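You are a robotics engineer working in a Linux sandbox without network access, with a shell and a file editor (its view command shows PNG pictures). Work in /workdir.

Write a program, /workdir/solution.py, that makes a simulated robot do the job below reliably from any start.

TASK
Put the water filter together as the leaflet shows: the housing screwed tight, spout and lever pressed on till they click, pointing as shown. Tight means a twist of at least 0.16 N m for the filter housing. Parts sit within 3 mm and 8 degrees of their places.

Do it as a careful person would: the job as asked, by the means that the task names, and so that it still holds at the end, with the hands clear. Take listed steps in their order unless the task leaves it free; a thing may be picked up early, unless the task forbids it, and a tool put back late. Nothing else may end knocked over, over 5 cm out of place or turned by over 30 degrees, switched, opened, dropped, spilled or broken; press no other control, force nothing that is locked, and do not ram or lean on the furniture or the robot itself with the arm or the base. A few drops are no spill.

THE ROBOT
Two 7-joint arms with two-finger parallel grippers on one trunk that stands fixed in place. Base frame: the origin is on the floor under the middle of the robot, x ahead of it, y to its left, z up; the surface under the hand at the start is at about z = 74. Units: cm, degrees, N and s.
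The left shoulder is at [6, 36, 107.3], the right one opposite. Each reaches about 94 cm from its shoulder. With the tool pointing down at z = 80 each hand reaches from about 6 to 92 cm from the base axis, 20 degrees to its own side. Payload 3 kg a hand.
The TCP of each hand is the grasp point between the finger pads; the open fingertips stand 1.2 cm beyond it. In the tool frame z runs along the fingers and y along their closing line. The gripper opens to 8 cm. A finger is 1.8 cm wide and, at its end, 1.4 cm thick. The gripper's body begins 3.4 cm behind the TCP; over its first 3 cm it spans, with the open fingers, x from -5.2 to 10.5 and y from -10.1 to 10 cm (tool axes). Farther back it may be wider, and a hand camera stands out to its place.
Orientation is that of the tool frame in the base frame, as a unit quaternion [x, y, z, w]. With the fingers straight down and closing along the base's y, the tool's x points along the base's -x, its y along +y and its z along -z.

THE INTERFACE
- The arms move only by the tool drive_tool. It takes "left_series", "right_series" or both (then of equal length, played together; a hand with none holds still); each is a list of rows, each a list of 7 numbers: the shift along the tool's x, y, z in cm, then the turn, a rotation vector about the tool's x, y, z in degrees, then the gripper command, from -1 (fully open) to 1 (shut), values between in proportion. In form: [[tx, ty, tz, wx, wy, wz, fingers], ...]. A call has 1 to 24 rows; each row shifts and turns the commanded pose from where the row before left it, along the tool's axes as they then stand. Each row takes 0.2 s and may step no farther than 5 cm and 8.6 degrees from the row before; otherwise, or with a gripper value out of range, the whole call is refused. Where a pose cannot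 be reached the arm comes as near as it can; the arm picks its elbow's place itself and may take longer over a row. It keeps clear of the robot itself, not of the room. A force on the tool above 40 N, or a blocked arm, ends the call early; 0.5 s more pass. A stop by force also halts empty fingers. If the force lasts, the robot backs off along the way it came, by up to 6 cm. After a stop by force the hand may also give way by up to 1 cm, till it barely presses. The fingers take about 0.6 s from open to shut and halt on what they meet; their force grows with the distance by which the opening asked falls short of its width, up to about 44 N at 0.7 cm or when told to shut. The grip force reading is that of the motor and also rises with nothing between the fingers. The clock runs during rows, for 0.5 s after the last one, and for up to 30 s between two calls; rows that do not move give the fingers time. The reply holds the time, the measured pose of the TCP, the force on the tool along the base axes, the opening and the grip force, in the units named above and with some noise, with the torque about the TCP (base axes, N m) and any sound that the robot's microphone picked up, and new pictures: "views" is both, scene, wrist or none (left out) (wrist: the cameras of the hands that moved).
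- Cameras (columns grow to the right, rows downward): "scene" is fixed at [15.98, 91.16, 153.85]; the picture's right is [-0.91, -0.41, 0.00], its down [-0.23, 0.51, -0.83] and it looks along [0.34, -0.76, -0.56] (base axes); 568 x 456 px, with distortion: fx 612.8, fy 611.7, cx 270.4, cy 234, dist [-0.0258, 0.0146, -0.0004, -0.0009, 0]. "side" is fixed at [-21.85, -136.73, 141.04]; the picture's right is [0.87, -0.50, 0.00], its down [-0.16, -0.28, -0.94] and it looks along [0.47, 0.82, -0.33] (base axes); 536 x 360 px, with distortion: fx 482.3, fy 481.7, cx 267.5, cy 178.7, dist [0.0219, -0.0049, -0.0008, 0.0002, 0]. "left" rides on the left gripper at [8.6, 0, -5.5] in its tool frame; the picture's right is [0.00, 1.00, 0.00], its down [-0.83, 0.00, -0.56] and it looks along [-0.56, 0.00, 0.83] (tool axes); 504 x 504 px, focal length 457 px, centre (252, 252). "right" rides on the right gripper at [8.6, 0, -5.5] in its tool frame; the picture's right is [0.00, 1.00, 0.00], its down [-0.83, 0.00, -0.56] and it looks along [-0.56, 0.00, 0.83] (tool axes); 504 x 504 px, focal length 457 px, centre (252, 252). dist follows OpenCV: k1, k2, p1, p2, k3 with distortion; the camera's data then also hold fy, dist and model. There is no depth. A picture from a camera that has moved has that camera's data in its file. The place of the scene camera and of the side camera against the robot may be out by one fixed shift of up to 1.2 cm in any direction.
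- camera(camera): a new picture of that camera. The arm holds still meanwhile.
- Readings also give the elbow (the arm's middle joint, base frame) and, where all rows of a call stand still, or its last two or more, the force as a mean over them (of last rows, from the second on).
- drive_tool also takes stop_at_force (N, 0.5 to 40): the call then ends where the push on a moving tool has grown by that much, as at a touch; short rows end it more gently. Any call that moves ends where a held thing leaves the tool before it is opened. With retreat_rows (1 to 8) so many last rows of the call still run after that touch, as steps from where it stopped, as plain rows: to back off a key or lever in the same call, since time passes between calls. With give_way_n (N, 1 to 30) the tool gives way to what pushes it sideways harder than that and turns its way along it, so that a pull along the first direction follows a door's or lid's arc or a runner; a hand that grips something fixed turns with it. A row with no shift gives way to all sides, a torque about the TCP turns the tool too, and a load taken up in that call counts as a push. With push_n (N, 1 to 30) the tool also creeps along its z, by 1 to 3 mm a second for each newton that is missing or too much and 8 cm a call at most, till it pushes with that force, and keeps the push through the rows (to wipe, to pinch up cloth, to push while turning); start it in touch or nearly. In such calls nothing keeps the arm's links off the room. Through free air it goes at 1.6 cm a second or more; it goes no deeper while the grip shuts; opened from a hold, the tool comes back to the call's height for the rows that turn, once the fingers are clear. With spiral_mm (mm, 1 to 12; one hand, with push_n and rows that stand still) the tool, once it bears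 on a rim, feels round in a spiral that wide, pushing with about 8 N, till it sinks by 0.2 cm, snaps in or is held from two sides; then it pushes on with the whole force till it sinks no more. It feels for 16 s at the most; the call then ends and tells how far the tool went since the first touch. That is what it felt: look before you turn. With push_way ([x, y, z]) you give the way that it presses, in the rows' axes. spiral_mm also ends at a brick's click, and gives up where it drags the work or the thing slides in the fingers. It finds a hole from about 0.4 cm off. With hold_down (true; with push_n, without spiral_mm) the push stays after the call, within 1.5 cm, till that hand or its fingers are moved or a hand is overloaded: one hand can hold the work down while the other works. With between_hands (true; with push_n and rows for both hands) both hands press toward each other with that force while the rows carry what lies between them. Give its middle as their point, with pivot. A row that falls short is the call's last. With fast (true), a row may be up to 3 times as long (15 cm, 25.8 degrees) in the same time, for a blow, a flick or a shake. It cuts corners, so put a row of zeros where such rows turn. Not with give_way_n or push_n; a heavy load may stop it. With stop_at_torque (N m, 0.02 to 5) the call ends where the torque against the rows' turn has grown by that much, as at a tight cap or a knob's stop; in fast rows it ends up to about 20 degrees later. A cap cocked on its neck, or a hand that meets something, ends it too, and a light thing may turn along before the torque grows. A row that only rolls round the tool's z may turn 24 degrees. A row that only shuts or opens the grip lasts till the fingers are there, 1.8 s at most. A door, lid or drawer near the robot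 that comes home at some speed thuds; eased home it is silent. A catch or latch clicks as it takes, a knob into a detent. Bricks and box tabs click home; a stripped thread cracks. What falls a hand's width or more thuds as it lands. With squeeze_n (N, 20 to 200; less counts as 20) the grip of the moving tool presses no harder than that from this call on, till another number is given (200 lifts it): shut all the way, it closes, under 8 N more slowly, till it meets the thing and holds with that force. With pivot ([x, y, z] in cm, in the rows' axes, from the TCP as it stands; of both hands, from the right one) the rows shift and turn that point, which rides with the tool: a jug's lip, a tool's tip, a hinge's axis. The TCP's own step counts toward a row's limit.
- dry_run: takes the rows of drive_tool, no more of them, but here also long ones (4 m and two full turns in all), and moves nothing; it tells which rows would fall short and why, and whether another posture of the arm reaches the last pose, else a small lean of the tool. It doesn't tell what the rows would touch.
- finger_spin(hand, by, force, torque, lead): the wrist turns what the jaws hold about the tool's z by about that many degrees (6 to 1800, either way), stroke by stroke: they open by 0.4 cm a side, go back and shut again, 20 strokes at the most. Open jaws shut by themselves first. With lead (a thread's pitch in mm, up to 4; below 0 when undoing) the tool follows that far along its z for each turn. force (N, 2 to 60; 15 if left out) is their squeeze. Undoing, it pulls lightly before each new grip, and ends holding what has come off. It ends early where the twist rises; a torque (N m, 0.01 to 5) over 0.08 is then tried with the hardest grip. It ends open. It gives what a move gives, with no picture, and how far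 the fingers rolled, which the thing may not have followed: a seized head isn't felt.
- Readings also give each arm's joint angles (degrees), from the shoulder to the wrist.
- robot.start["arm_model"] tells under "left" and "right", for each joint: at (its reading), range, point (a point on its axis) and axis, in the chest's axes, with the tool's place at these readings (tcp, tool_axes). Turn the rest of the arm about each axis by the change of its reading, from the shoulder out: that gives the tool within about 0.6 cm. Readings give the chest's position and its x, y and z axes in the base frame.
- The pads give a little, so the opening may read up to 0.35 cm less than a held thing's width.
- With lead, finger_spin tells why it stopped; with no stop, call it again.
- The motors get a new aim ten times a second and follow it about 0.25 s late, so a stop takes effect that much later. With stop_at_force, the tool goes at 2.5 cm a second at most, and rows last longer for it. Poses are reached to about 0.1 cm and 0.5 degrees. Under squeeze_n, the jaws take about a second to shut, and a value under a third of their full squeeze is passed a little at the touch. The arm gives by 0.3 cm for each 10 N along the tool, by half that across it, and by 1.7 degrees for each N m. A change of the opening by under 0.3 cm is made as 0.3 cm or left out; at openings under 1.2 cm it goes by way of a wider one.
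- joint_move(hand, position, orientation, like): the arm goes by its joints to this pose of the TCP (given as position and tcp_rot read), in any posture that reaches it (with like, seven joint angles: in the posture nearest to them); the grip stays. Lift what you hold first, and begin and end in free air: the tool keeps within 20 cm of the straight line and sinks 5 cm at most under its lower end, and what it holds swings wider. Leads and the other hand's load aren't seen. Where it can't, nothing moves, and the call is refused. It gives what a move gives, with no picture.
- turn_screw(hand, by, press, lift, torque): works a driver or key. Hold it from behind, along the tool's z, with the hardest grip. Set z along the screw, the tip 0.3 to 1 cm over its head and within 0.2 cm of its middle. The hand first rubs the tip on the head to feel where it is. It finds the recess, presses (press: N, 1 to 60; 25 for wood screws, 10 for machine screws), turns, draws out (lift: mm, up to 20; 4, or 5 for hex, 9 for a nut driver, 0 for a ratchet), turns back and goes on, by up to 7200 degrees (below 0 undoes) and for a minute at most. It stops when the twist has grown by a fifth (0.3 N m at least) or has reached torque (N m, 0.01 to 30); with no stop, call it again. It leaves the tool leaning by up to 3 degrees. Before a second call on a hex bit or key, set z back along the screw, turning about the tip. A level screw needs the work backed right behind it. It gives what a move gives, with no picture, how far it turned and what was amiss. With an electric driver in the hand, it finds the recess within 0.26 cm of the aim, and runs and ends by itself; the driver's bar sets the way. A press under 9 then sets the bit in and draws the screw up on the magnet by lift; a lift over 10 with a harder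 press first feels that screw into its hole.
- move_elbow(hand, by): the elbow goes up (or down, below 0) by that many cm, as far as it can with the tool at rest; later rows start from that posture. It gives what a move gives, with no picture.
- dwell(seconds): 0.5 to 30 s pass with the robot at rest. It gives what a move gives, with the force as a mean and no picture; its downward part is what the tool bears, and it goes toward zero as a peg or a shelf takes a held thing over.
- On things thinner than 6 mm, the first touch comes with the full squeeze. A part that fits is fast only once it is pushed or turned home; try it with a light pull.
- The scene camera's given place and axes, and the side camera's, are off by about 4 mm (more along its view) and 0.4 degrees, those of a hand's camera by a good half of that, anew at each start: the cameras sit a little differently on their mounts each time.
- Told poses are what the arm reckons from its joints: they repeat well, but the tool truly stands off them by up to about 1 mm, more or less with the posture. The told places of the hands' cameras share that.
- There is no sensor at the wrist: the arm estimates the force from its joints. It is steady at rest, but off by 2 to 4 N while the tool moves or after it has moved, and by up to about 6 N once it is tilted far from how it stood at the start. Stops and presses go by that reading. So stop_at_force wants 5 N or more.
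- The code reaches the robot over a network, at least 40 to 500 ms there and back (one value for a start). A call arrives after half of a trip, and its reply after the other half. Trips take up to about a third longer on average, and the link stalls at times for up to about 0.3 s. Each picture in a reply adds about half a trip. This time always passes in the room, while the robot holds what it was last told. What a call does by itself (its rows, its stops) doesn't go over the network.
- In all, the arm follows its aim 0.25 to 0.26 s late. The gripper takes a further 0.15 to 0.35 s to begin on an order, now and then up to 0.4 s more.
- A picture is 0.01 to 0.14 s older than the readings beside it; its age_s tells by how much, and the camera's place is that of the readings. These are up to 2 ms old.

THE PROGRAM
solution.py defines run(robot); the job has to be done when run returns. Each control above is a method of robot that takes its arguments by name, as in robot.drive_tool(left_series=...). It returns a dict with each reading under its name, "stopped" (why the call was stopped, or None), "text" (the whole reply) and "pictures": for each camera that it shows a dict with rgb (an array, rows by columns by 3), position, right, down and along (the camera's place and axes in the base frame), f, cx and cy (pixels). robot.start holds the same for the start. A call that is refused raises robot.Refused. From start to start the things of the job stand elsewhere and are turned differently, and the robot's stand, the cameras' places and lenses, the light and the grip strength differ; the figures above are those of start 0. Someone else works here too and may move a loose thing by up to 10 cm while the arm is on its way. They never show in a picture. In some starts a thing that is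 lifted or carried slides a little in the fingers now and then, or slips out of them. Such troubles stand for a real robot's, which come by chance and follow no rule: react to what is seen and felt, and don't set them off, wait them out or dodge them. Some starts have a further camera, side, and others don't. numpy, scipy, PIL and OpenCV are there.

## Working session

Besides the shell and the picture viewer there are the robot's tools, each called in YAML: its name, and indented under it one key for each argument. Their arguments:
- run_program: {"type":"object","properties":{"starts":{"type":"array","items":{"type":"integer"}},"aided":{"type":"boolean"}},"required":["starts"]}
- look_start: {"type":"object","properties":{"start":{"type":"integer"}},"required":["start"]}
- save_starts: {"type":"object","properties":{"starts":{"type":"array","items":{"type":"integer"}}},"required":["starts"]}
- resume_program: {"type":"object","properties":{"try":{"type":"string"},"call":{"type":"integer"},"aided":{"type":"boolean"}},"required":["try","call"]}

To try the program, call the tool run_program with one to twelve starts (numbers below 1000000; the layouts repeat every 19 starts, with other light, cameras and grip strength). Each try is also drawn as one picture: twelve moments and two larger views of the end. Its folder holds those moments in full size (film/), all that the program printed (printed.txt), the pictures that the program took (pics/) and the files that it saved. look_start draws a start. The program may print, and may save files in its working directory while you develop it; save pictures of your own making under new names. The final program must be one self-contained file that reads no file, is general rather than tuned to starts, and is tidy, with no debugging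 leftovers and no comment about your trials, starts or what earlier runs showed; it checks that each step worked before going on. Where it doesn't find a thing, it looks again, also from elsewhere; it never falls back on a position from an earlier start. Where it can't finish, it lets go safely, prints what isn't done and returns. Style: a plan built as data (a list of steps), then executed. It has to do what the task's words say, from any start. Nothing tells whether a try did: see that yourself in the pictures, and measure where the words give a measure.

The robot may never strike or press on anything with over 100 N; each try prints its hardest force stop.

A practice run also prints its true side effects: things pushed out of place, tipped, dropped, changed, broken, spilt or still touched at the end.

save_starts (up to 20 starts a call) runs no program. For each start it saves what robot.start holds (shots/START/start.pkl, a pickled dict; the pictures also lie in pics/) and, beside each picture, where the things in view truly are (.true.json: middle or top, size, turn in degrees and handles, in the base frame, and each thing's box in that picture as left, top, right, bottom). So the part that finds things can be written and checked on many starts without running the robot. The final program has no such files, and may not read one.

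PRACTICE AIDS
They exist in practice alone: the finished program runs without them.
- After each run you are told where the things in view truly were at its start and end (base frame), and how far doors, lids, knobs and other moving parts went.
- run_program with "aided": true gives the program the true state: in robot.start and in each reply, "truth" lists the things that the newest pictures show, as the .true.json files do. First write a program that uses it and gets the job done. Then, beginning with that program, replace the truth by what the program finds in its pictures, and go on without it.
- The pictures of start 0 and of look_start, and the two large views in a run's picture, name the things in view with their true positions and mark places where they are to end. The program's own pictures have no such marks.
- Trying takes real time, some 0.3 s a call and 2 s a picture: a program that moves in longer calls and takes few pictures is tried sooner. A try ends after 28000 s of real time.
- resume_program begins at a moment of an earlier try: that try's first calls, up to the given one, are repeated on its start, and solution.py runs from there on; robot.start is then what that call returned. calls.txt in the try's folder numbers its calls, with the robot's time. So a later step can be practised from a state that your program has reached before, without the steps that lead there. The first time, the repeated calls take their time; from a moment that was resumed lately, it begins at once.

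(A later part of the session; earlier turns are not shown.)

```bash
cd /workdir/dev; cat src/f_find.py; cat tail.py rp.py; cat z3.py; cat n.sh
```

```text
# ---------------------------------------------------------------- finding things

CELL = 0.5
GROUND = np.stack(np.meshgrid(spread(15, 110, CELL), spread(-75, 75, CELL), [TABLE], indexing="ij"), -1)[:, :, 0]
ON_TABLE = np.array([0.4, 0.4, 0.02, 0.1, 0.1, 4.0])
TUMBLED = np.array([0.4, 0.4, 0.15, 2.0, 2.0, 4.0])
TRAYS = {BASE: PAINTS["red"] | PAINTS["blue"], STAND: PAINTS["red"] | PAINTS["blue"] | PAINTS["pale"]}


def blurred(layer, width):
    return cv2.GaussianBlur(layer.astype(np.float32), (0, 0), width / CELL)


def around(point, radius):
    """The cells near a point."""
    return np.linalg.norm((GROUND - point)[..., :2], axis=2) < radius


def right_way_up(lever, view):
    """The lever, turned over if its upper face does not show as it should: only the underside has a hole."""
    hub, upright = LEVER.solids[0], lean(lever.pose) < 90
    face = carry(lever.pose, hub.ring(0.75, hub.high if upright else hub.low))
    shades = view.sample(view.smooth, view.project(np.array([[face.mean(0), *face]])))[0].sum(1)
    if abs(lever.pose[2, 2]) > 0.9 and upright == (shades[0] < 0.6 * np.median(shades)):
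        return Thing(LEVER, lever.pose @ shift(z=hub.high) @ UPSIDE_DOWN)
    return lever


def settled(thing, trays):
    """The thing as it comes to rest on the table and on the trays under it."""
    middle, points = thing.middle, thing.skin
    columns = np.repeat(points[:, None], 40, axis=1)
    columns[..., 2] = TABLE + np.linspace(0, 3.9, 40)
    tops = [np.where(tray.gap(columns) < -0.25, columns[..., 2] + 0.3, TABLE).max(1) for tray in trays]
    lifts = np.max(tops + [np.full(len(points), TABLE)], axis=0) - points[:, 2]
    slopes = np.array(list(itertools.product(np.linspace(-0.4, 0.4, 33), repeat=2)))
    rises = (lifts - slopes @ (points - middle)[:, :2].T).max(1)
    best = np.argmin(rises + 0.05 * np.linalg.norm(slopes, axis=1))
    tip = turn(np.cross([*slopes[best], 0], Z), np.degrees(1))
    return thing.moved(frame(middle + rises[best] * Z) @ tip @ frame(-middle))


class Search:
    """Looks through some views for things, leaving out the pixels that known things account for."""

    def __init__(self, views, known):
        self.views, self.known = views, []
        self.codes = [np.where(view.silhouette(view.in_front), 0, view.paints | PAINTS["any"]) for view in views]
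        self.account_for(*known)

    def account_for(self, *things):
        """Leave out the pixels of the things, except for paints that must be of something that lies on them."""
        self.known += things
        for (view, codes), thing in itertools.product(zip(self.views, self.codes), things):
            codes[view.silhouette([thing])] &= TRAYS.get(thing.shape, 0)

    def from_above(self, paint, height):
        """For each cell, at a height over the table: in how many views it has the paint, and how many show it."""
        counts = 0
        for view, codes in zip(self.views, self.codes):
            layers = np.float32(np.dstack([codes & PAINTS[paint], codes & (PAINTS[paint] | PAINTS["any"])]) > 0)
            counts = counts + view.sample(layers, view.project(GROUND + height * Z), cv2.BORDER_CONSTANT)
        return counts[..., 0], counts[..., 1]

    def shows(self, thing):
        """Whether some view shows most of the thing, past the fingers."""
        points = thing.skin[::3]
        clear = [view.shows(view.project(points)) & ~view.in_front[0].hides(points, view.eye) for view in self.views]
        return np.mean(clear, axis=1).max() > 0.7

    def near_wood(self):
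        """The cells near which the bare table shows, as it does round whatever lies on it."""
        return blurred(self.from_above("table", 0)[0] > 0.5, 4) > 0.03

    def likeness(self, thing, offsets=np.zeros((1, 3))):
        """At each offset: the share of the silhouette with the right paint, less the share of its halo with it."""
        breadth = np.prod(np.sort(np.ptp(thing.shape.hull, axis=0))[:2])
        grain, tally = np.clip(breadth / 80, 0.2, 0.5), np.zeros((4, len(offsets)))
        halo = int(round(0.7 / grain))
        for view, codes in zip(self.views, self.codes):
            corners, step = view.project(thing.hull), grain * view.scale(thing.middle)
            if not view.shows(corners, -10).any() or np.ptp(corners) > 1500:
                continue
            low = corners.min(0) - (halo + 1) * step
            wanted = np.zeros(np.ceil(np.ptp(corners, axis=0)[::-1] / step).astype(int) + 2 * halo + 3, np.uint16)
            holes = np.zeros_like(wanted)
            for solid in thing.shape.solids:
                cover = filled(holes, (view.project(carry(thing.pose, solid.hull)) - low) / step)
                wanted |= cover * PAINTS[solid.paint]
                if solid.bore and solid.paint == "pale":
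                    holes |= filled(holes, (view.project(carry(thing.pose, solid.mouth)) - low) / step)
            around = (cv2.dilate(wanted, np.ones((2 * halo + 1,) * 2)) > 0) & (wanted == 0)
            shifts = view.project(thing.middle + offsets) - view.project(thing.middle)
            for row, cells in ((0, (wanted > 0) & (holes == 0)), (2, around)):
                pixels = low + np.argwhere(cells)[:, ::-1] * step + shifts[:, None]
                seen = cv2.remap(codes, pixels.astype(np.float32), None, cv2.INTER_NEAREST)
                paint = np.bitwise_or.reduce(wanted, axis=None) if row else wanted[cells]
                counts = np.count_nonzero([seen & paint, seen & (paint | PAINTS["any"])], axis=2)
                tally[row:row + 2] += counts * grain ** 2
        return tally[0] / np.maximum(tally[1], 0.3 * breadth) - 0.7 * tally[2] / (tally[3] + 0.3)

    def spots(self, kind, rest, area):
        """The few places in the area, and well inside a picture, with a patch of the kind's paint and size."""
        area = area & np.any([view.shows(view.project(GROUND), 15) for view in self.views], axis=0)
        hull = carry(rest, kind.shape.hull)
        width = np.sqrt(np.prod(np.ptp(hull[:, :2], axis=0))) / 2
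        painted, shown = self.from_above(kind.paint, hull[:, 2].max() * 0.55)
        share = [blurred(painted, w) / (blurred(shown, w) + 0.1) for w in (0.7 * width, 1.7 * width)]
        patch = share[0] - share[1]
        peaks = np.argwhere((patch == cv2.dilate(patch, np.ones((7, 7)))) & (patch > 0.08) & (shown > 0.9) & area)
        return [GROUND[i, j] for i, j in peaks[np.argsort(-patch[tuple(peaks.T)])][:8]]

    def patches(self, kind, rest, area):
        """For each spot and yaw, the best likeness near the spot and the thing that has it."""
        reach = 1.0 + np.ptp(carry(rest, kind.shape.hull)[:, :2], axis=0).max() / 5
        offsets = np.array(list(itertools.product(*[np.linspace(-reach, reach, 11)] * 2, [0])))
        yaws = [0] if kind.round and abs(rest[2, 2]) > 0.99 else range(0, 360, 15)
        for spot, yaw in itertools.product(self.spots(kind, rest, area), yaws):
            thing = Thing(kind.shape, frame(spot) @ turn(Z, yaw) @ rest)
            scores = self.likeness(thing, offsets)
            yield scores.max(), thing.moved(frame(offsets[scores.argmax()]))

    def streaks(self, kind, rest, area):
        """For each yaw, how well the outline of a thin thing lies on a streak of its paint at best, and the thing."""
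        layers = [painted / (shown + 0.1) for painted, shown in (self.from_above(kind.paint, z) for z in (0.6, 1.8))]
        for share, yaw in itertools.product(layers, range(0, 360, 8)):
            thing, outline = Thing(kind.shape, turn(Z, yaw) @ rest), np.zeros((41, 41), np.uint8)
            outline[tuple(np.rint(thing.skin[:, :2] / CELL + 20).astype(int).T)] = 1
            halo = cv2.dilate(outline, np.ones((5, 5))) - outline
            match = cv2.filter2D(share, -1, outline / outline.sum() - halo / halo.sum()) * area
            yield 1.6 * match.max(), thing.moved(frame(GROUND[np.unravel_index(match.argmax(), match.shape)]))

    def judge(self, thing, doubt=ON_TABLE, hinge=None):
        """Fit the thing to the edges. Gives a score, which is about 1.5 for a true find, and the thing."""
        thing, support = fit(thing, self.views, self.known, doubt, hinge)
        return self.likeness(thing)[0] + support, thing

    def judge_at_rest(self, thing):
        """Judge a thing that lies on the table, or wholly or partly on a tray."""
        trays = [other for other in self.known if other.shape in TRAYS]
        score, thing = self.judge(thing)
        if any(tray.gap(thing.skin).min() < -0.3 for tray in trays):
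            for _ in range(2):
                score, thing = self.judge(settled(thing, trays), TUMBLED)
        return score, thing

    def judge_turn(self, thing, yaws=range(-8, 9, 4)):
        """Judge a thing whose place is known well after each of some turns about the vertical, and take the best."""
        hinge = frame(thing.pose[:3, 3])
        turned = [thing.moved(hinge @ turn(Z, yaw) @ inverse(hinge)) for yaw in yaws]
        return max([self.judge(guess, np.array([0.05, 0.05, 0.02, 0.2, 0.2, 1.5])) for guess in turned], key=first)

    def find(self, kind, area):
        """The score and the place of the likeliest thing of this kind in the area."""
        judged = [(0.0, None)]
        for number, rest in enumerate(resting(kind.shape, *kind.tips)):
            guesses = (self.streaks if kind.thin else self.patches)(kind, rest, area)
            for likeness, guess in sorted(guesses, key=first)[::-1][:4]:
                if likeness > max(0.3, max(judged, key=first)[0] - 1.0) and self.shows(guess):
                    score, thing = self.judge_at_rest(guess)
                    judged.append((score - 0.08 * (number > 0), thing))
        return max(judged, key=first)

    def table_top(self):
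        """The cells within the edges of the table."""
        wood, shown = self.from_above("table", 0)
        sure = cv2.morphologyEx((wood > 0.75 * shown + 0.1).astype(np.uint8), cv2.MORPH_OPEN, np.ones((5, 5)))
        _, labels, stats, _ = cv2.connectedComponentsWithStats(sure)
        wood = np.isin(labels, 1 + np.flatnonzero(stats[1:, cv2.CC_STAT_AREA] * CELL ** 2 > 200))
        return np.outer(wood.any(1), wood.any(0))

    def clutter(self, top):
        """Points of what else may stand on the table: where no view sees through to the wood."""
        points = []
        for height in (1.5, 3.5, 5.0):
            wood, shown = self.from_above("table", height)
            hidden = (wood < 0.3) & (shown > 0.7) & top
            taken = cv2.morphologyEx(hidden.astype(np.uint8), cv2.MORPH_OPEN, np.ones((4, 4)))
            points.append(GROUND[::3, ::3][taken[::3, ::3] > 0] + height * Z)
        return np.vstack(points)

    def leaflets(self, top):
        """The leaflets: paper that rises behind a long straight foot. The table's far edge counts less as one."""
        (table, shown), (paper, _) = self.from_above("table", 0), self.from_above("pale", 0)
        table, paper = [(layer / (shown + 1e-3)).astype(np.float32) for layer in (table, paper)]
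        foot = np.roll(table * top, 2, 0) * np.roll(paper, -2, 0) * np.roll(paper, -6, 0)
        foot *= np.where(np.roll(top, -10, 0), 1.0, 0.4)
        foot -= 0.5 * np.roll(table, -2, 0) + 0.5 * np.roll(table, -6, 0)
        yaws, steps, lengths = range(-14, 15), spread(-21, 21, CELL), []
        for yaw in yaws:
            line = np.zeros((len(steps),) * 2, np.float32)
            cells = carry(turn(Z, yaw), np.outer(steps, Y))[:, :2] / CELL + len(steps) // 2
            np.add.at(line, tuple(np.rint(cells).astype(int).T), CELL)
            lengths.append(cv2.filter2D(foot, -1, line, borderType=cv2.BORDER_CONSTANT) - 0.03 * abs(yaw))
        lengths, found = np.array(lengths), []
        while lengths.max() > 7:
            k, i, j = np.unravel_index(lengths.argmax(), lengths.shape)
            found.append(Thing(LEAFLET, frame(GROUND[i, j]) @ turn(Z, yaws[k])))
            lengths[:, :, max(j - len(steps), 0):j + len(steps)] = 0
        return found


# ---- development logging
import pickle, time, traceback
np.set_printoptions(precision=2, suppress=True, linewidth=200)
_DROP=[]
_LOG, _NOTES, _ST = [], [], {'t': 0, 'truth': {}}
_CEN={'seal':('rubber seal',(0,0,.6)),'cartridge':('carbon cartridge',(0,0,3.65)),'sleeve':('pleated sleeve',(0,0,4.2)),'stopper':('cartridge stopper',(0,0,1.3)),'housing':('filter housing',(0,0,6.5)),'spout':('filter spout',(2.45,0,5.87)),'lever':('filter lever',(0,-1.05,.9)),'base':('water filter base',(0,.9,2.9)),'stand':('spout stand',(0,0,1.35))}
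def _say(*a): _NOTES.append(f"{len(_LOG)-1:3d} {_ST['t']:6.1f} "+' '.join(str(x) for x in a))
def _err(name, thing):
    t=_ST['truth'].get(_CEN[name][0]); c=carry(thing.pose,_CEN[name][1]); s=f"{name} {c} h{heading(thing.pose):.1f} l{lean(thing.pose):.1f}"
    return s+(f" ERR {c-t['centre']} true yaw {t['yaw']} tilt {t['tilt']}" if t else '')
def _inhand(o):
    j=_ST.get('job')
    if not j or 'left_position' not in o: return
    for h,a in j.arms.items():
        if a.load is None: _ST.pop(h,None); continue
        n=next((n for n,k in KINDS.items() if k.shape is a.load.shape),'seal'); t=[t for t in o.get('truth') or [] if t['name']==_CEN[n][0]]
        if not t: continue
        p=carry(inverse(frame(o[h+'_position'],Rotation.from_quat(o[h+'_tcp_rot']).as_matrix())),t[0]['centre'])
        p0=_ST.get(h,carry(a.load.pose,_CEN[n][1]))
        if np.linalg.norm(p-p0)>.25: _say('  SLID',n,p-p0,'tilt',t[0]['tilt'],'z',t[0]['centre'][2],'w',o[h+'_width']); p0=p
        _ST[h]=p0
def _moved(o):
    j=_ST.get('job'); last=_ST.setdefault('last',{})
    for t in o.get('truth') or []:
        if 'tilt' not in t or 'centre' not in t or t['name'].startswith('divider') or t['name']=='leaflet': continue
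        p=last.get(t['name']); last[t['name']]=t
        if p is None: continue
        near=min([np.linalg.norm(np.subtract(o[h+'_position'],t['centre'])) for h in('left','right') if h+'_position' in o] or [0])
        held=j and any(a.load is not None and _CEN[next((n for n,k in KINDS.items() if k.shape is a.load.shape),'seal')][0]==t['name'] for a in j.arms.values())
        d=np.subtract(t['centre'],p['centre'])
        if not held and (np.linalg.norm(d)>1.6 or abs(t['tilt']-p['tilt'])>10): _say('  MOVED',t['name'],d,'to',t['centre'],'tilt',t['tilt'],'dyaw',wrap(t['yaw']-p['yaw']),'hand',round(near))
    _ST['now']=last
def _state():
    n=_ST.get('now',{}); b=n.get('water filter base')
    if not b: return ''
    B=frame(b['centre'])@turn(Z,b['yaw'])@frame(-np.array(_CEN['base'][1]))
    return f"base {b['centre'][:2]} {b['yaw']} "+' '.join(f"{k} {carry(inverse(B),n[v[0]]['centre']).round(1)} y{wrap(n[v[0]]['yaw']-b['yaw']):.0f} t{n[v[0]]['tilt']}" for k,v in _CEN.items() if k==_ST.get('part') and v[0] in n)
class _Proxy:
    def __init__(s, robot): s._r = robot; s.start = robot.start; s.Refused = robot.Refused; _LOG.append(('start', {}, dict(robot.start)))
    def __getattr__(s, name):
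        def call(**kw):
            if len(_LOG)>650: raise RuntimeError('watchdog')
            j=_ST.get('job');a=j and j.holder
            if a and _ST.get('part') in _DROP and name=='drive_tool' and len(kw)==1 and len(rows:=list(kw.values())[0])>=5 and np.abs(np.array(rows)[:,:3]).sum()>8:
                _DROP.remove(_ST['part']);k=list(kw)[0];g=rows[0][6];z=a.pose[2,3];n=2
                wide=1-(a.grip.width+1.2)/4
                s._r.drive_tool(**{k:rows[:2]+[r[:6]+[wide] for r in rows[2:5]]});kw={k:[[0]*6+[g]]}
                o=dict(s._r.drive_tool(**kw));o['stopped']='the held thing left the tool';_LOG.append((name,kw,o));_say('FORCED DROP');_inhand(o);_moved(o);return o
            try: o = getattr(s._r, name)(**kw)
            except s.Refused as e: _LOG.append((name, kw, str(e))); _say('REFUSED',name,e); raise
            _LOG.append((name, kw, dict(o))); _ST['t']=o.get('time_s',_ST['t'])
            if name=='camera': _ST['truth']={t['name']:t for t in o.get('truth') or [] if 'centre' in t}
            _inhand(o); _moved(o)
            h='left' if 'left_series' in kw or kw.get('hand')=='left' else 'right'
            if o.get('stopped') or o.get('heard') or 'push_n' in kw: _say('   *',name,{k:v for k,v in kw.items() if 'series' not in k and k not in('position','like','orientation')},'|',str(o.get('stopped'))[:70],'| heard',o.get('heard'),'z',o[h+'_position'][2],'F',o[h+'_contact_force'],'T',o[h+'_wrist_torque'],'w',o[h+'_width'],'j7',o[h+'_joint angles'][6],_state())
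            return o
        return call
def _wrap(cls,name,after=None,before=None):
    f=getattr(cls,name)
    def g(*a,**k):
        if before: before(*a,**k)
        try: r=f(*a,**k)
        except Trouble as e:
            if not getattr(e,'said',0): _say('TROUBLE in',name,e); e.said=1
            raise
        if after: after(r,*a,**k)
        return r
    setattr(cls,name,g)
_fit=fit
def fit(*a,**k):
    r=_fit(*a,**k); _ST['sup']=r[1]; return r
_wrap(Search,'judge',lambda r,*a,**k:_ST.update(score=r[0]))
_wrap(Job,'note',lambda r,j,n,t:_say('  note',_err(n,t),f"sup {_ST.get('sup',0):.2f} score {_ST.get('score',0):.2f}"))
_wrap(Job,'see_load',lambda r,j,arm,*a:_say('  load',_err(next((n for n,k in KINDS.items() if k.shape is arm.load.shape),'seal'),arm.held),f"sup {r:.2f} w {arm.width} inhand {arm.load.pose[:3,3]}"))
_wrap(Job,'take',lambda r,j,s,leg:None,lambda j,s,leg:_say('TAKE',s.part,leg.arm.side,'tilt',round(lean(leg.grip.tool@DOWN)),'worth',round(leg.worth,1)))
for _n in 'survey look_for set_down seat tighten click see_on_base point_right rule_out_elsewhere put_away look_near'.split(): _wrap(Job,_n,None,lambda *a,_n=_n,**k:_say(_n.upper()))
_wrap(Job,'put');_wrap(Job,'tighten');_wrap(Job,'see_on_base',lambda r,*a:_say('  seen',r));_wrap(Job,'stroke',lambda r,j,*a:_say('  turned',round(j.turned),r));_wrap(Job,'do',None,lambda j,s:_ST.update(job=j,part=s.part))
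_TIP={}
_EXTRA=dict(seal=spare_grips(SEAL,.9,2.6,(45,40,-30),depth=.5),lever=along_lever(1.25,(45,40,-30))+along_lever(.7,(135,130,-120),.2),stopper=spare_grips(STOPPER,1.17,4.8,(45,42,72,68,-58,-175,175),depth=.5))
_nl=Job.next_leg
def _next(j,step):
    if not _TIP.get(step.part): return _nl(j,step)
    here=j.holder.held if j.holder else j.things[step.part];A=list(j.arms.values());room=j.room(step.part)
    spots=np.unique(np.round([carry(s,here.shape.middle)[:2] for s in j.stops(step._replace(topples=()),Thing(here.shape,frame(here.middle)))[:48]]),axis=0);spots=spots[np.argsort(np.linalg.norm(spots-here.middle[:2],axis=1))][:8]
    if j.holder: G=[j.holder.grip._replace(tool=inverse(j.holder.load.pose))];st=Hold(j.holder)
    else:
        G=[g for g in step.grips if not g.for_seating]+_EXTRA.get(step.part,[]);G=best_few(G,Reach(A,here.pose,step.equals,G,room).by_grip()) or G[:1];st=Reach(A,here.pose,step.equals,G,room)
    L=[best_leg(st,Reach(A,frame([*p,TABLE+.6+_TIP[step.part][0][2,3]])@turn(Z,y)@resting(here.shape,_TIP[step.part][0])[0],step.equals,G,room),G) for p in spots for y in range(0,360,60)]
    L=[l for l in L if l];_say('TIPPING',len(L))
    if not L:
        if j.holder: _TIP[step.part]=[]
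        return _nl(j,step)
    return max(L,key=first)
Job.next_leg=_next
_wrap(Job,'set_down',lambda r,j,s,leg:(_say('  SET at lean',round(lean(leg.end)),_state()),_TIP.get(s.part) and _TIP[s.part].pop(0)))
_run = run
def run(robot):
    try: _run(_Proxy(robot))
    except Exception: print(traceback.format_exc()[-100:]); _say(traceback.format_exc())
    finally: pickle.dump(_LOG, open('log.pkl', 'wb')); open('notes.txt','w').write('\n'.join(_NOTES)+'\n')
# replay helpers: views(run) gives View objects for all camera calls
exec(open('/workdir/dev/lib.py').read())
def load(run): return pickle.load(open(f'/workdir/runs/{run}/log.pkl','rb'))
class Done(BaseException): pass
class Replay:
    class Refused(Exception): pass
    def __init__(s,L,upto=None): s.L=L;s.k=0;s.start=L[0][2];s.upto=upto or len(L)-1
    def __getattr__(s,name):
        def call(**kw):
            s.k+=1
            if s.k>s.upto or s.L[s.k][0]!=name: raise Done((s.k,name))
            if isinstance(s.L[s.k][2],str): raise s.Refused(s.L[s.k][2])
            return s.L[s.k][2]
        return call
def views(run):
    L=load(run);R=Replay(L);A={h:Arm(R,h) for h in('left','right')};out={}
    for k,(n,kw,o) in enumerate(L):
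        if isinstance(o,dict) and 'left_position' in o: last=o
        if n=='camera':
            a=A[kw['camera']];a.load=None;a.read(last);a.load=None if float(last[a.side+'_gripper_force'])<3 else 1;R.k=k-1;v=a.look();v.T={t.shape:t for t in trues([t for t in o.get('truth') or [] if 'centre' in t]).values()};v.tool=a.aim;v.o=last;v.h=a.side;v.w=a.width;out[k]=v
    return out
exec(open('/workdir/dev/rp.py').read())
ims=[]
for a in sys.argv[1:]:
    r,ks=a.split(':');V=views(r)
    for k in map(int,ks.split(',')):
        v=V[k];ims.append(overlay(v,[v.T[SPOUT]],crop=False,solid=False)[:,:]);ims.append(np.ascontiguousarray(cv2.resize(v.rgb,(500,500))[::-1,::-1]))
tile(ims,4)
#!/bin/bash
# n.sh run-dir [pattern]: condensed notes
cat /workdir/runs/$1/notes.txt | sed 's/drive_tool//; s/stopped in row//; s/stop_at_//; s/(right hand)//; s/(left hand)//; s/the torque grew by.*| heard/TQ |/; s/the force on the tool changed.*| heard/FO |/; s/heard None//; s/true yaw/Y/; s/| None//g; s/, .push_way.: [^]]*]//' | grep -E "${2:-.}" | cut -c1-${3:-230}
```

```bash
cd /workdir/dev; ls ../runs | tail -14; ./n.sh 054_start161 '.' 170 | sed -n '1,400p' | tail -90
```

```text
053_start153
053_start164
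053_start183
053_start88
054_start147
054_start154
054_start155
054_start156
054_start157
054_start158
054_start159
054_start160
054_start161
054_start162
230  398.9   load spout [61.23  8.42 85.09] h-11.6 l0.1 ERR [-0.27 -1.08 -0.01] Y -4.0 tilt 4 sup 0.81 w 0.84 inhand [3.89 0.11 4.55]
230  398.9   note base [53.77  7.3  76.89] h8.6 l0.0 ERR [-0.03  0.   -0.01] Y 9.0 tilt 0 sup 0.56 score 0.64
232  402.0    *  {'force': 6} |  5 : FO  z 84.23 F [1.7, -2.4, 4.5] T [0.66, -0.06, 0.02] w 0.84 j7 -137.8 base [53.8, 7.3] 9.0 spout [ 8.   2.  10.4] y-12 t5
233  403.6    *  {'force': 12} |  5 : FO  z 84.22 F [0.8, -3.0, 4.2] T [0.61, -0.05, -0.04] w 0.84 j7 -137.8 base [53.8, 7.3] 9.0 spout [ 8.   2.  10.4] y-12 t5
234  413.1    *  {'push_n': 8, 'spiral_mm': 3} |  3 : it sank and bears again, or is held from |  z 82.78 F [2.4, -4.6, 2.3] T [0.48, 0.02, -0.19] w 0.84 j7 -139.5 base [
234  413.1   note spout [61.18  8.43 82.96] h-11.3 l0.0 ERR [-0.32 -1.07 -2.14] Y -4.0 tilt 4 sup 0.56 score 0.64
235  414.3   MOVED filter spout [-1.3  0.3 -3.1] to [60.3, 10.4, 79.9] tilt 38 dyaw 13.0 hand 3
237  417.1   MOVED filter spout [ 3.5  2.1 -5. ] to [63.9, 13.5, 75.1] tilt 94 dyaw -2.0 hand 17
237  417.1   SET at lean 0 base [53.8, 7.3] 9.0 spout [10.9  5.4  1.1] y12 t94
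237  417.1 TAKE spout right tilt 0 worth 5.1
248  431.8   note spout [58.63 11.63 76.28] h-166.7 l80.1 ERR [-5.27 -1.87  1.18] Y 21.0 tilt 94 sup 0.45 score 1.16
248  431.8 SURVEY
263  457.3   note base [53.71  7.27 76.89] h8.5 l0.0 ERR [-0.09 -0.03 -0.01] Y 9.0 tilt 0 sup 0.64 score 1.53
263  457.3   note stand [ 34.43 -10.26  75.35] h-104.0 l0.0 sup 0.62 score 1.56
263  457.3   note lever [30.21 16.43 74.89] h174.5 l0.0 ERR [-0.09 -0.17 -0.01] Y 174.0 tilt 0 sup 0.76 score 1.50
263  457.3   note spout [63.83 13.47 74.78] h23.4 l93.4 ERR [-0.07 -0.03 -0.32] Y 21.0 tilt 94 sup 0.48 score 0.93
263  457.3 TROUBLE in put no hand can bring the spout to its seat
263  457.3 SURVEY
277  483.1   note base [53.71  7.25 76.88] h8.7 l0.0 ERR [-0.09 -0.05 -0.02] Y 9.0 tilt 0 sup 0.63 score 1.51
277  483.1   note stand [ 34.43 -10.3   75.35] h-104.0 l0.0 sup 0.63 score 1.57
277  483.1   note lever [30.2  16.44 74.88] h174.2 l0.0 ERR [-0.1  -0.16 -0.02] Y 174.0 tilt 0 sup 0.75 score 1.51
277  483.1   note spout [63.85 13.47 74.78] h22.9 l93.4 ERR [-0.05 -0.03 -0.32] Y 21.0 tilt 94 sup 0.48 score 0.92
277  483.1 TROUBLE in put no hand can bring the spout to its seat
277  483.1 SURVEY
291  508.7   note base [53.69  7.26 76.88] h8.6 l0.0 ERR [-0.11 -0.04 -0.02] Y 9.0 tilt 0 sup 0.64 score 1.52
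291  508.7   note stand [ 34.43 -10.26  75.35] h-103.9 l0.0 sup 0.62 score 1.56
291  508.7   note lever [30.18 16.48 74.87] h174.5 l0.0 ERR [-0.12 -0.12 -0.03] Y 174.0 tilt 0 sup 0.74 score 1.50
291  508.7 TROUBLE in put no hand can bring the spout to its seat
291  508.7 LOOK_FOR
291  508.7 LOOK_NEAR
295  518.8   note base [53.73  7.2  76.88] h8.4 l0.0 ERR [-0.07 -0.1  -0.02] Y 9.0 tilt 0 sup 0.63 score 1.52
295  518.8   note stand [ 34.47 -10.34  75.34] h-104.0 l0.0 ERR [-0.03 -0.34  0.04] Y -104.0 tilt 0 sup 0.59 score 1.51
295  518.8 SURVEY
309  540.7   note base [53.7   7.28 76.87] h8.6 l0.0 ERR [-0.1  -0.02 -0.03] Y 9.0 tilt 0 sup 0.64 score 1.51
309  540.7   note stand [ 34.44 -10.26  75.34] h-104.0 l0.0 sup 0.64 score 1.58
309  540.7   note lever [30.18 16.47 74.86] h174.8 l0.0 ERR [-0.12 -0.13 -0.04] Y 174.0 tilt 0 sup 0.74 score 1.47
309  540.7 SURVEY
327  573.0   note base [53.7   7.25 76.87] h8.6 l0.0 ERR [-0.1  -0.05 -0.03] Y 9.0 tilt 0 sup 0.63 score 1.53
327  573.0   note stand [ 34.41 -10.31  75.34] h-103.7 l0.0 sup 0.61 score 1.52
327  573.0   note lever [30.19 16.46 74.86] h174.1 l0.0 ERR [-0.11 -0.14 -0.04] Y 174.0 tilt 0 sup 0.74 score 1.46
327  573.0 TROUBLE in look_for the spout is not to be seen
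327  573.0 LOOK_FOR
327  573.0 LOOK_NEAR
331  585.9   note base [53.7   7.13 76.86] h7.7 l0.0 ERR [-0.1  -0.17 -0.04] Y 9.0 tilt 0 sup 0.64 score 1.51
331  585.9   note stand [ 34.45 -10.44  75.34] h-103.9 l0.0 ERR [-0.05 -0.44  0.04] Y -104.0 tilt 0 sup 0.60 score 1.51
331  585.9 SURVEY
345  610.6   note base [53.7   7.26 76.86] h8.5 l0.0 ERR [-0.1  -0.04 -0.04] Y 9.0 tilt 0 sup 0.64 score 1.52
345  610.6   note stand [ 34.41 -10.37  75.34] h-104.0 l0.0 sup 0.62 score 1.54
345  610.6   note lever [30.19 16.47 74.85] h174.2 l0.0 ERR [-0.11 -0.13 -0.05] Y 174.0 tilt 0 sup 0.75 score 1.51
345  610.6   note spout [63.83 13.48 74.78] h23.1 l93.4 ERR [-0.07 -0.02 -0.32] Y 21.0 tilt 94 sup 0.47 score 0.85
345  610.6 SURVEY
359  641.0   note base [53.7   7.25 76.86] h8.6 l0.0 ERR [-0.1  -0.05 -0.04] Y 9.0 tilt 0 sup 0.64 score 1.56
359  641.0   note stand [ 34.42 -10.29  75.34] h-103.9 l0.0 sup 0.61 score 1.56
359  641.0   note lever [30.19 16.44 74.84] h174.4 l0.0 ERR [-0.11 -0.16 -0.06] Y 174.0 tilt 0 sup 0.74 score 1.52
359  641.0   note spout [63.8  13.47 74.78] h23.3 l93.4 ERR [-0.1  -0.03 -0.32] Y 21.0 tilt 94 sup 0.66 score 1.17
359  641.0 TROUBLE in put no hand can bring the spout to its seat
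359  641.0 SURVEY
373  664.9   note base [53.71  7.25 76.85] h8.6 l0.0 ERR [-0.09 -0.05 -0.05] Y 9.0 tilt 0 sup 0.63 score 1.52
373  664.9   note stand [ 34.41 -10.27  75.34] h-104.3 l0.0 sup 0.61 score 1.55
373  664.9   note lever [30.2  16.42 74.84] h174.5 l0.0 ERR [-0.1  -0.18 -0.06] Y 174.0 tilt 0 sup 0.76 score 1.53
373  664.9 TROUBLE in put no hand can bring the spout to its seat
373  664.9 LOOK_FOR
373  664.9 LOOK_NEAR
377  675.6   note base [53.72  7.13 76.85] h8.4 l0.0 ERR [-0.08 -0.17 -0.05] Y 9.0 tilt 0 sup 0.64 score 1.51
377  675.6   note stand [ 34.46 -10.46  75.33] h-103.8 l0.0 ERR [-0.04 -0.46  0.03] Y -104.0 tilt 0 sup 0.59 score 1.51
377  675.6 SURVEY
391  698.1   note base [53.7   7.3  76.85] h8.5 l0.0 ERR [-0.1  -0.   -0.05] Y 9.0 tilt 0 sup 0.65 score 1.52
391  698.1   note stand [ 34.38 -10.24  75.33] h-103.9 l0.0 sup 0.66 score 1.59
391  698.1   note lever [30.17 16.51 74.84] h174.4 l0.0 ERR [-0.13 -0.09 -0.06] Y 174.0 tilt 0 sup 0.78 score 1.55
391  698.1 SURVEY
409  727.9   note base [53.68  7.25 76.85] h8.8 l0.0 ERR [-0.12 -0.05 -0.05] Y 9.0 tilt 0 sup 0.63 score 1.53
409  727.9   note stand [ 34.41 -10.31  75.33] h-103.8 l0.0 sup 0.63 score 1.54
409  727.9   note lever [30.17 16.45 74.83] h174.0 l0.0 ERR [-0.13 -0.15 -0.07] Y 174.0 tilt 0 sup 0.73 score 1.46
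409  727.9 TROUBLE in look_for the spout is not to be seen
409  727.9 LOOK_FOR
409  727.9 LOOK_NEAR
413  740.6   note base [53.72  7.15 76.85] h8.2 l0.1 ERR [-0.08 -0.15 -0.05] Y 9.0 tilt 0 sup 0.64 score 1.50
413  740.6   note stand [ 34.45 -10.44  75.33] h-103.9 l0.0 ERR [-0.05 -0.44  0.03] Y -104.0 tilt 0 sup 0.59 score 1.50
413  740.6 SURVEY
427  763.8   note base [53.71  7.25 76.84] h8.6 l0.1 ERR [-0.09 -0.05 -0.06] Y 9.0 tilt 0 sup 0.64 score 1.53
427  763.8   note stand [ 34.41 -10.28  75.33] h-104.1 l0.0 sup 0.63 score 1.57
427  763.8   note lever [30.18 16.44 74.83] h174.2 l0.0 ERR [-0.12 -0.16 -0.07] Y 174.0 tilt 0 sup 0.76 score 1.52
427  763.8   note spout [63.86 13.46 74.78] h23.4 l93.4 ERR [-0.04 -0.04 -0.32] Y 21.0 tilt 94 sup 0.47 score 0.85
427  763.8 SURVEY
441  792.4   note base [53.71  7.23 76.84] h8.6 l0.1 ERR [-0.09 -0.07 -0.06] Y 9.0 tilt 0 sup 0.64 score 1.56
441  792.4   note stand [ 34.43 -10.28  75.33] h-104.1 l0.0 sup 0.62 score 1.55
441  792.4   note lever [30.19 16.41 74.82] h174.5 l0.1 ERR [-0.11 -0.19 -0.08] Y 174.0 tilt 0 sup 0.76 score 1.50
441  792.4   note spout [63.85 13.44 74.78] h23.2 l93.4 ERR [-0.05 -0.06 -0.32] Y 21.0 tilt 94 sup 0.66 score 1.16
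441  792.4 TROUBLE in put no hand can bring the spout to its seat
441  792.4 TROUBLE in do no hand can bring the spout to its seat
```

```bash
cd /workdir/dev; ./n.sh 054_start161 'spout|SET|TAKE|SEAT|TROUBLE|\*' 200 | awk '$1>=150 && $1<=240'; echo; ./n.sh 054_start157 'spout|SET|TAKE|SEAT|TROUBLE' 200 | awk '$1>=150'
```

```text
154  265.0    *  {'push_n': 16, 'torque': 0.3}  |  z 89.64 F [-2.4, 0.9, 17.1] T [0.12, 0.28, 0.06] w 3.84 j7 -94.3 base [53.8, 7.4] 9.0 housing [-3.3 -0.1  9.5] y-165 t0
155  268.6    *  {'push_n': 16, 'torque': 0.3}  |  z 89.53 F [-4.4, 3.2, 14.7] T [0.02, 0.1, 0.13] w 3.84 j7 -194.4 base [53.8, 7.4] 9.0 housing [-3.3 -0.1  9.4] y88 t0
162  284.2    *  {'push_n': 16, 'torque': 0.3}  |  z 89.42 F [-0.6, 4.1, 15.8] T [0.16, 0.41, 0.12] w 3.81 j7 -96.2 base [53.8, 7.4] 9.0 housing [-3.3  0.   9.2] y-112 t0
163  286.4    *  {'push_n': 16, 'torque': 0.3}  |  z 89.39 F [0.0, 3.3, 14.6] T [0.32, 0.32, 0.1] w 3.81 j7 -127.0 base [53.8, 7.4] 9.0 housing [-3.3  0.   9.2] y-145 t0
170  297.3    *  {'push_n': 16, 'torque': 0.3} |  16 : TQ  z 89.3 F [0.1, 1.6, 0.0] T [-0.15, 0.12, 0.1] w 3.78 j7 -122.1 base [53.8, 7.3] 9.0 housing [-3.4  0.1  9.1] y171 t0
171  300.3    *  {'push_n': 16, 'torque': 0.3} |  9 : TQ  z 89.3 F [0.5, 1.8, 0.7] T [-0.18, 0.09, 0.08] w 3.81 j7 -129.0 base [53.8, 7.3] 9.0 housing [-3.4  0.1  9.1] y164 t0
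174  302.9 TAKE spout left tilt 0 worth 4.6
184  313.2   note spout [ 33.36 -14.56  81.08] h-103.9 l3.1 ERR [ 0.06  0.04 -0.02] Y -104.0 tilt 3 sup 0.60 score 1.16
189  321.3   load spout [ 33.45 -14.28  83.47] h-103.9 l0.3 ERR [0.05 0.02 0.07] Y -105.0 tilt 1 sup 1.23 w 0.9 inhand [ 0.08 -0.01  8.7 ]
189  321.3 SEAT
190  324.4   SLID spout [-2.07  8.02 12.34] tilt 91 z 75.1 w 0.0
190  324.4    *  {} |  4 : the held thing left the tool; the comman |  z 90.23 F [-1.3, -0.3, -1.7] T [0.01, -0.09, 0.14] w 0.0 j7 -35.0 base [53.8, 7.3] 9.0 spout [-13.3 -19.9   1.1] y-47 t91
190  324.4 TROUBLE in seat a part slipped out of the left hand
198  335.2   note spout [ 44.16 -15.34  74.78] h-36.6 l93.4 ERR [ 0.06  0.06 -0.02] Y -37.0 tilt 93 sup 0.45 score 0.90
198  335.2 TAKE spout left tilt 62 worth 0.2
208  350.8   note spout [ 44.08 -15.12  74.77] h-38.0 l93.4 ERR [-0.02  0.28 -0.03] Y -37.0 tilt 93 sup 0.31 score 0.63
213  359.2   load spout [ 43.98 -15.27  76.11] h-37.9 l90.1 ERR [-0.02  0.03 -0.89] Y -37.0 tilt 93 sup 1.28 w 0.84 inhand [ 4.09 -0.    4.49]
213  359.2 SET_DOWN
215  365.6   load spout [61.03  8.19 87.03] h-11.6 l1.1 ERR [-0.17 -0.71  0.03] Y -12.0 tilt 3 sup 0.82 w 0.84 inhand [ 4.08 -0.11  4.49]
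218  368.7   load spout [61.18  8.46 85.07] h-11.7 l0.3 ERR [-0.22 -0.74  0.07] Y -11.0 tilt 4 sup 0.91 w 0.84 inhand [ 4.07 -0.1   4.5 ]
220  371.4    *  {'force': 6} |  4 : FO  z 84.43 F [2.2, -3.3, 4.0] T [0.56, 0.09, -0.05] w 0.84 j7 -141.7 base [53.8, 7.3] 9.0 spout [ 7.8  1.6 10.5] y-20 t4
221  373.0    *  {'force': 12} |  5 : FO  z 84.42 F [1.7, -5.2, 3.5] T [0.67, 0.01, -0.09] w 0.84 j7 -141.3 base [53.8, 7.3] 9.0 spout [ 7.8  1.6 10.5] y-20 t4
222  390.2   SLID spout [-0.23  0.02 -0.42] tilt 4 z 84.5 w 0.84
222  390.2    *  {'push_n': 8, 'spiral_mm': 3}  |  z 84.21 F [3.6, -4.4, 11.4] T [0.45, -0.06, -0.22] w 0.84 j7 -141.4 base [53.8, 7.3] 9.0 spout [ 7.9  1.6 10.5] y-15 t4
222  390.2 TROUBLE in set_down the spout does not go down to its seat
223  391.4 SET_DOWN
225  393.6   load spout [61.07  8.38 89.38] h-10.8 l0.9 ERR [-0.23 -1.02 -0.02] Y -3.0 tilt 4 sup 0.82 w 0.84 inhand [ 3.93 -0.01  4.55]
228  397.6   load spout [61.13  8.43 85.09] h-12.3 l1.4 ERR [-0.27 -1.07 -0.01] Y -4.0 tilt 4 sup 0.79 w 0.84 inhand [3.89 0.1  4.55]
230  398.9   load spout [61.23  8.42 85.09] h-11.6 l0.1 ERR [-0.27 -1.08 -0.01] Y -4.0 tilt 4 sup 0.81 w 0.84 inhand [3.89 0.11 4.55]
232  402.0    *  {'force': 6} |  5 : FO  z 84.23 F [1.7, -2.4, 4.5] T [0.66, -0.06, 0.02] w 0.84 j7 -137.8 base [53.8, 7.3] 9.0 spout [ 8.   2.  10.4] y-12 t5
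233  403.6    *  {'force': 12} |  5 : FO  z 84.22 F [0.8, -3.0, 4.2] T [0.61, -0.05, -0.04] w 0.84 j7 -137.8 base [53.8, 7.3] 9.0 spout [ 8.   2.  10.4] y-12 t5
234  413.1    *  {'push_n': 8, 'spiral_mm': 3} |  3 : it sank and bears again, or is held from |  z 82.78 F [2.4, -4.6, 2.3] T [0.48, 0.02, -0.19] w 0.84 j7 -139.5 base [53.8, 7.3] 9.0 spout [8.1 2.4 
234  413.1   note spout [61.18  8.43 82.96] h-11.3 l0.0 ERR [-0.32 -1.07 -2.14] Y -4.0 tilt 4 sup 0.56 score 0.64
235  414.3   MOVED filter spout [-1.3  0.3 -3.1] to [60.3, 10.4, 79.9] tilt 38 dyaw 13.0 hand 3
237  417.1   MOVED filter spout [ 3.5  2.1 -5. ] to [63.9, 13.5, 75.1] tilt 94 dyaw -2.0 hand 17
237  417.1   SET at lean 0 base [53.8, 7.3] 9.0 spout [10.9  5.4  1.1] y12 t94
237  417.1 TAKE spout right tilt 0 worth 5.1

174  305.3 TAKE spout left tilt 0 worth 5.4
185  318.6   note spout [ 38.5  -23.36  81.08] h-81.5 l3.1 ERR [-0.1   0.14 -0.02] Y -81.0 tilt 3 sup 0.50 score 1.03
190  326.6   load spout [ 38.44 -23.09  83.4 ] h-81.7 l0.4 ERR [-0.06  0.11 -0.  ] Y -82.0 tilt 0 sup 1.12 w 0.89 inhand [ 0.01 -0.02  8.7 ]
190  326.6 SEAT
192  330.3   load spout [ 57.44 -12.31  89.24] h-82.5 l0.8 ERR [-0.06 -0.11 -0.36] Y -82.0 tilt 0 sup 1.28 w 0.89 inhand [-0.25 -0.01  9.07]
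195  334.1   load spout [ 57.3  -12.03  85.01] h-82.5 l0.3 ERR [-0.   -0.13 -0.39] Y -82.0 tilt 1 sup 1.23 w 0.89 inhand [-0.24 -0.01  9.07]
197  337.5    *  {'force': 6} |  8 : FO  z 87.25 F [1.0, 1.6, -0.9] T [-0.47, 0.37, 0.02] w 0.89 j7 -38.4 base [55.5, -4.7] -82.0 spout [ 7.5  1.8 10.4] y0 t1
198  339.3    *  {'force': 12} |  6 : FO  z 87.26 F [1.7, -0.6, 1.1] T [-0.06, 0.28, -0.17] w 0.89 j7 -38.5 base [55.5, -4.7] -82.0 spout [ 7.4  1.8 10.4] y0 t1
199  356.5   SLID spout [ 0.    0.27 -0.16] tilt 2 z 84.4 w 0.89
199  356.5    *  {'push_n': 8, 'spiral_mm': 3}  |  z 87.1 F [-2.9, 2.3, 9.4] T [-0.17, 0.36, -0.17] w 0.89 j7 -39.1 base [55.5, -4.7] -82.0 spout [ 7.4  2.3 10.4] y5 t2
199  356.5 TROUBLE in seat the spout does not go down to its seat
200  357.6 SEAT
202  359.0   load spout [ 57.27 -12.01  89.05] h-81.2 l0.4 ERR [-0.23 -0.21 -0.45] Y -75.0 tilt 1 sup 1.25 w 0.89 inhand [-0.16  0.02  9.07]
205  362.6   load spout [ 57.34 -12.07  85.08] h-82.3 l0.5 ERR [-0.26 -0.17 -0.52] Y -76.0 tilt 1 sup 1.21 w 0.89 inhand [-0.14  0.04  9.07]
207  363.8   load spout [ 57.32 -12.06  85.07] h-82.4 l0.1 ERR [-0.28 -0.16 -0.53] Y -76.0 tilt 1 sup 1.21 w 0.89 inhand [-0.14  0.05  9.07]
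209  367.3    *  {'force': 6} |  9 : FO  z 87.12 F [0.1, 1.8, 0.1] T [-0.39, 0.34, -0.01] w 0.89 j7 -38.3 base [55.5, -4.7] -82.0 spout [ 7.3  2.  10.4] y6 t1
210  369.1    *  {'force': 12} |  5 : FO  z 87.1 F [1.1, -1.0, 1.7] T [-0.25, 0.29, -0.1] w 0.89 j7 -38.0 base [55.5, -4.7] -82.0 spout [ 7.3  1.9 10.4] y6 t2
211  386.3    *  {'push_n': 8, 'spiral_mm': 3}  |  z 86.94 F [2.7, -0.3, 5.8] T [-0.09, 0.27, -0.09] w 0.89 j7 -38.3 base [55.5, -4.7] -82.0 spout [ 7.4  2.1 10.3] y9 t4
211  386.3 TROUBLE in seat the spout does not go down to its seat
212  387.4 SET_DOWN
214  392.2   load spout [ 58.61 -11.19  89.07] h-41.3 l0.9 ERR [-0.09 -0.49 -0.53] Y -32.0 tilt 4 sup 0.85 w 0.89 inhand [-0.04  0.06  9.07]
217  396.1   load spout [ 58.7  -11.14  85.28] h-41.7 l5.2 ERR [-0.2  -0.34 -0.32] Y -32.0 tilt 3 sup 1.13 w 0.89 inhand [0.61 0.11 8.59]
219  398.3   load spout [ 58.83 -11.29  85.  ] h-42.0 l0.2 ERR [-0.17 -0.39 -0.3 ] Y -32.0 tilt 2 sup 1.01 w 0.89 inhand [0.6  0.1  8.59]
221  402.2   note spout [ 58.77 -11.25  82.97] h-42.4 l0.0 ERR [-0.23 -0.35 -2.33] Y -32.0 tilt 2 sup 0.46 score 0.85
223  404.9   SET at lean 0 base [55.5, -4.7] -82.0 spout [6.8 3.6 9.2] y49 t0
223  404.9 TAKE spout right tilt 0 worth 4.3
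234  418.1   note spout [ 59.23 -11.05  82.96] h-30.7 l0.1 ERR [ 0.13  0.05 -0.24] Y -33.0 tilt 0 sup 0.62 score 1.06
238  426.1   SLID spout [ 0.04 -0.06 -0.27] tilt 1 z 85.5 w 0.89
239  426.1   load spout [ 59.3  -11.05  85.21] h-30.9 l0.5 ERR [ 0.1   0.05 -0.29] Y -34.0 tilt 1 sup 1.14 w 0.89 inhand [-0.11 -0.06  8.7 ]
239  426.1 SEAT
241  429.8   load spout [ 57.37 -12.11  89.46] h-81.9 l0.2 ERR [ 0.17 -0.11 -0.24] Y -85.0 tilt 1 sup 1.29 w 0.89 inhand [-0.12 -0.05  8.7 ]
244  433.7   load spout [ 57.5  -12.12  85.06] h-82.3 l0.5 ERR [ 0.1  -0.12 -0.24] Y -85.0 tilt 1 sup 1.29 w 0.89 inhand [-0.11 -0.04  8.7 ]
246  435.1   load spout [ 57.35 -12.19  85.05] h-82.2 l0.2 ERR [ 0.15 -0.09 -0.25] Y -85.0 tilt 1 sup 1.29 w 0.89 inhand [-0.1  -0.04  8.7 ]
248  438.4    *  {'force': 6} |  6 : FO  z 86.94 F [-0.4, -1.3, -0.3] T [0.02, 0.02, 0.0] w 0.89 j7 110.2 base [55.5, -4.7] -82.0 spout [ 7.6  1.7 10.3] y-3 t0
249  440.3   note spout [ 57.4  -12.19  83.22] h-82.3 l0.0 ERR [ 0.2  -0.09 -2.08] Y -85.0 tilt 1 sup 0.45 score 1.01
257  446.8   note spout [ 57.28 -12.28  83.03] h-85.5 l0.3 ERR [-0.02 -0.08 -0.17] Y -86.0 tilt 0 sup 0.60 score 1.02
262  456.8    *  {'force': 26} |  15 : FO | snap z 85.97 F [-3.3, -1.2, 1.8] T [-0.05, 0.04, -0.02] w 0.89 j7 110.7 base [55.5, -4.7] -82.0 spout [7.7 1.7 9. ] y-1 t0
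263  457.6   note spout [ 57.45 -12.17  82.97] h-82.3 l0.0 ERR [ 0.15  0.03 -0.23] Y -86.0 tilt 0 sup 0.60 score 1.02
271  464.2   note spout [ 57.4  -12.26  82.86] h-83.0 l0.4 ERR [-0.   -0.06 -0.14] Y -83.0 tilt 0 sup 0.63 score 1.12
271  464.2 TAKE lever right tilt 20 worth 4.0
281  484.4 SEAT
```

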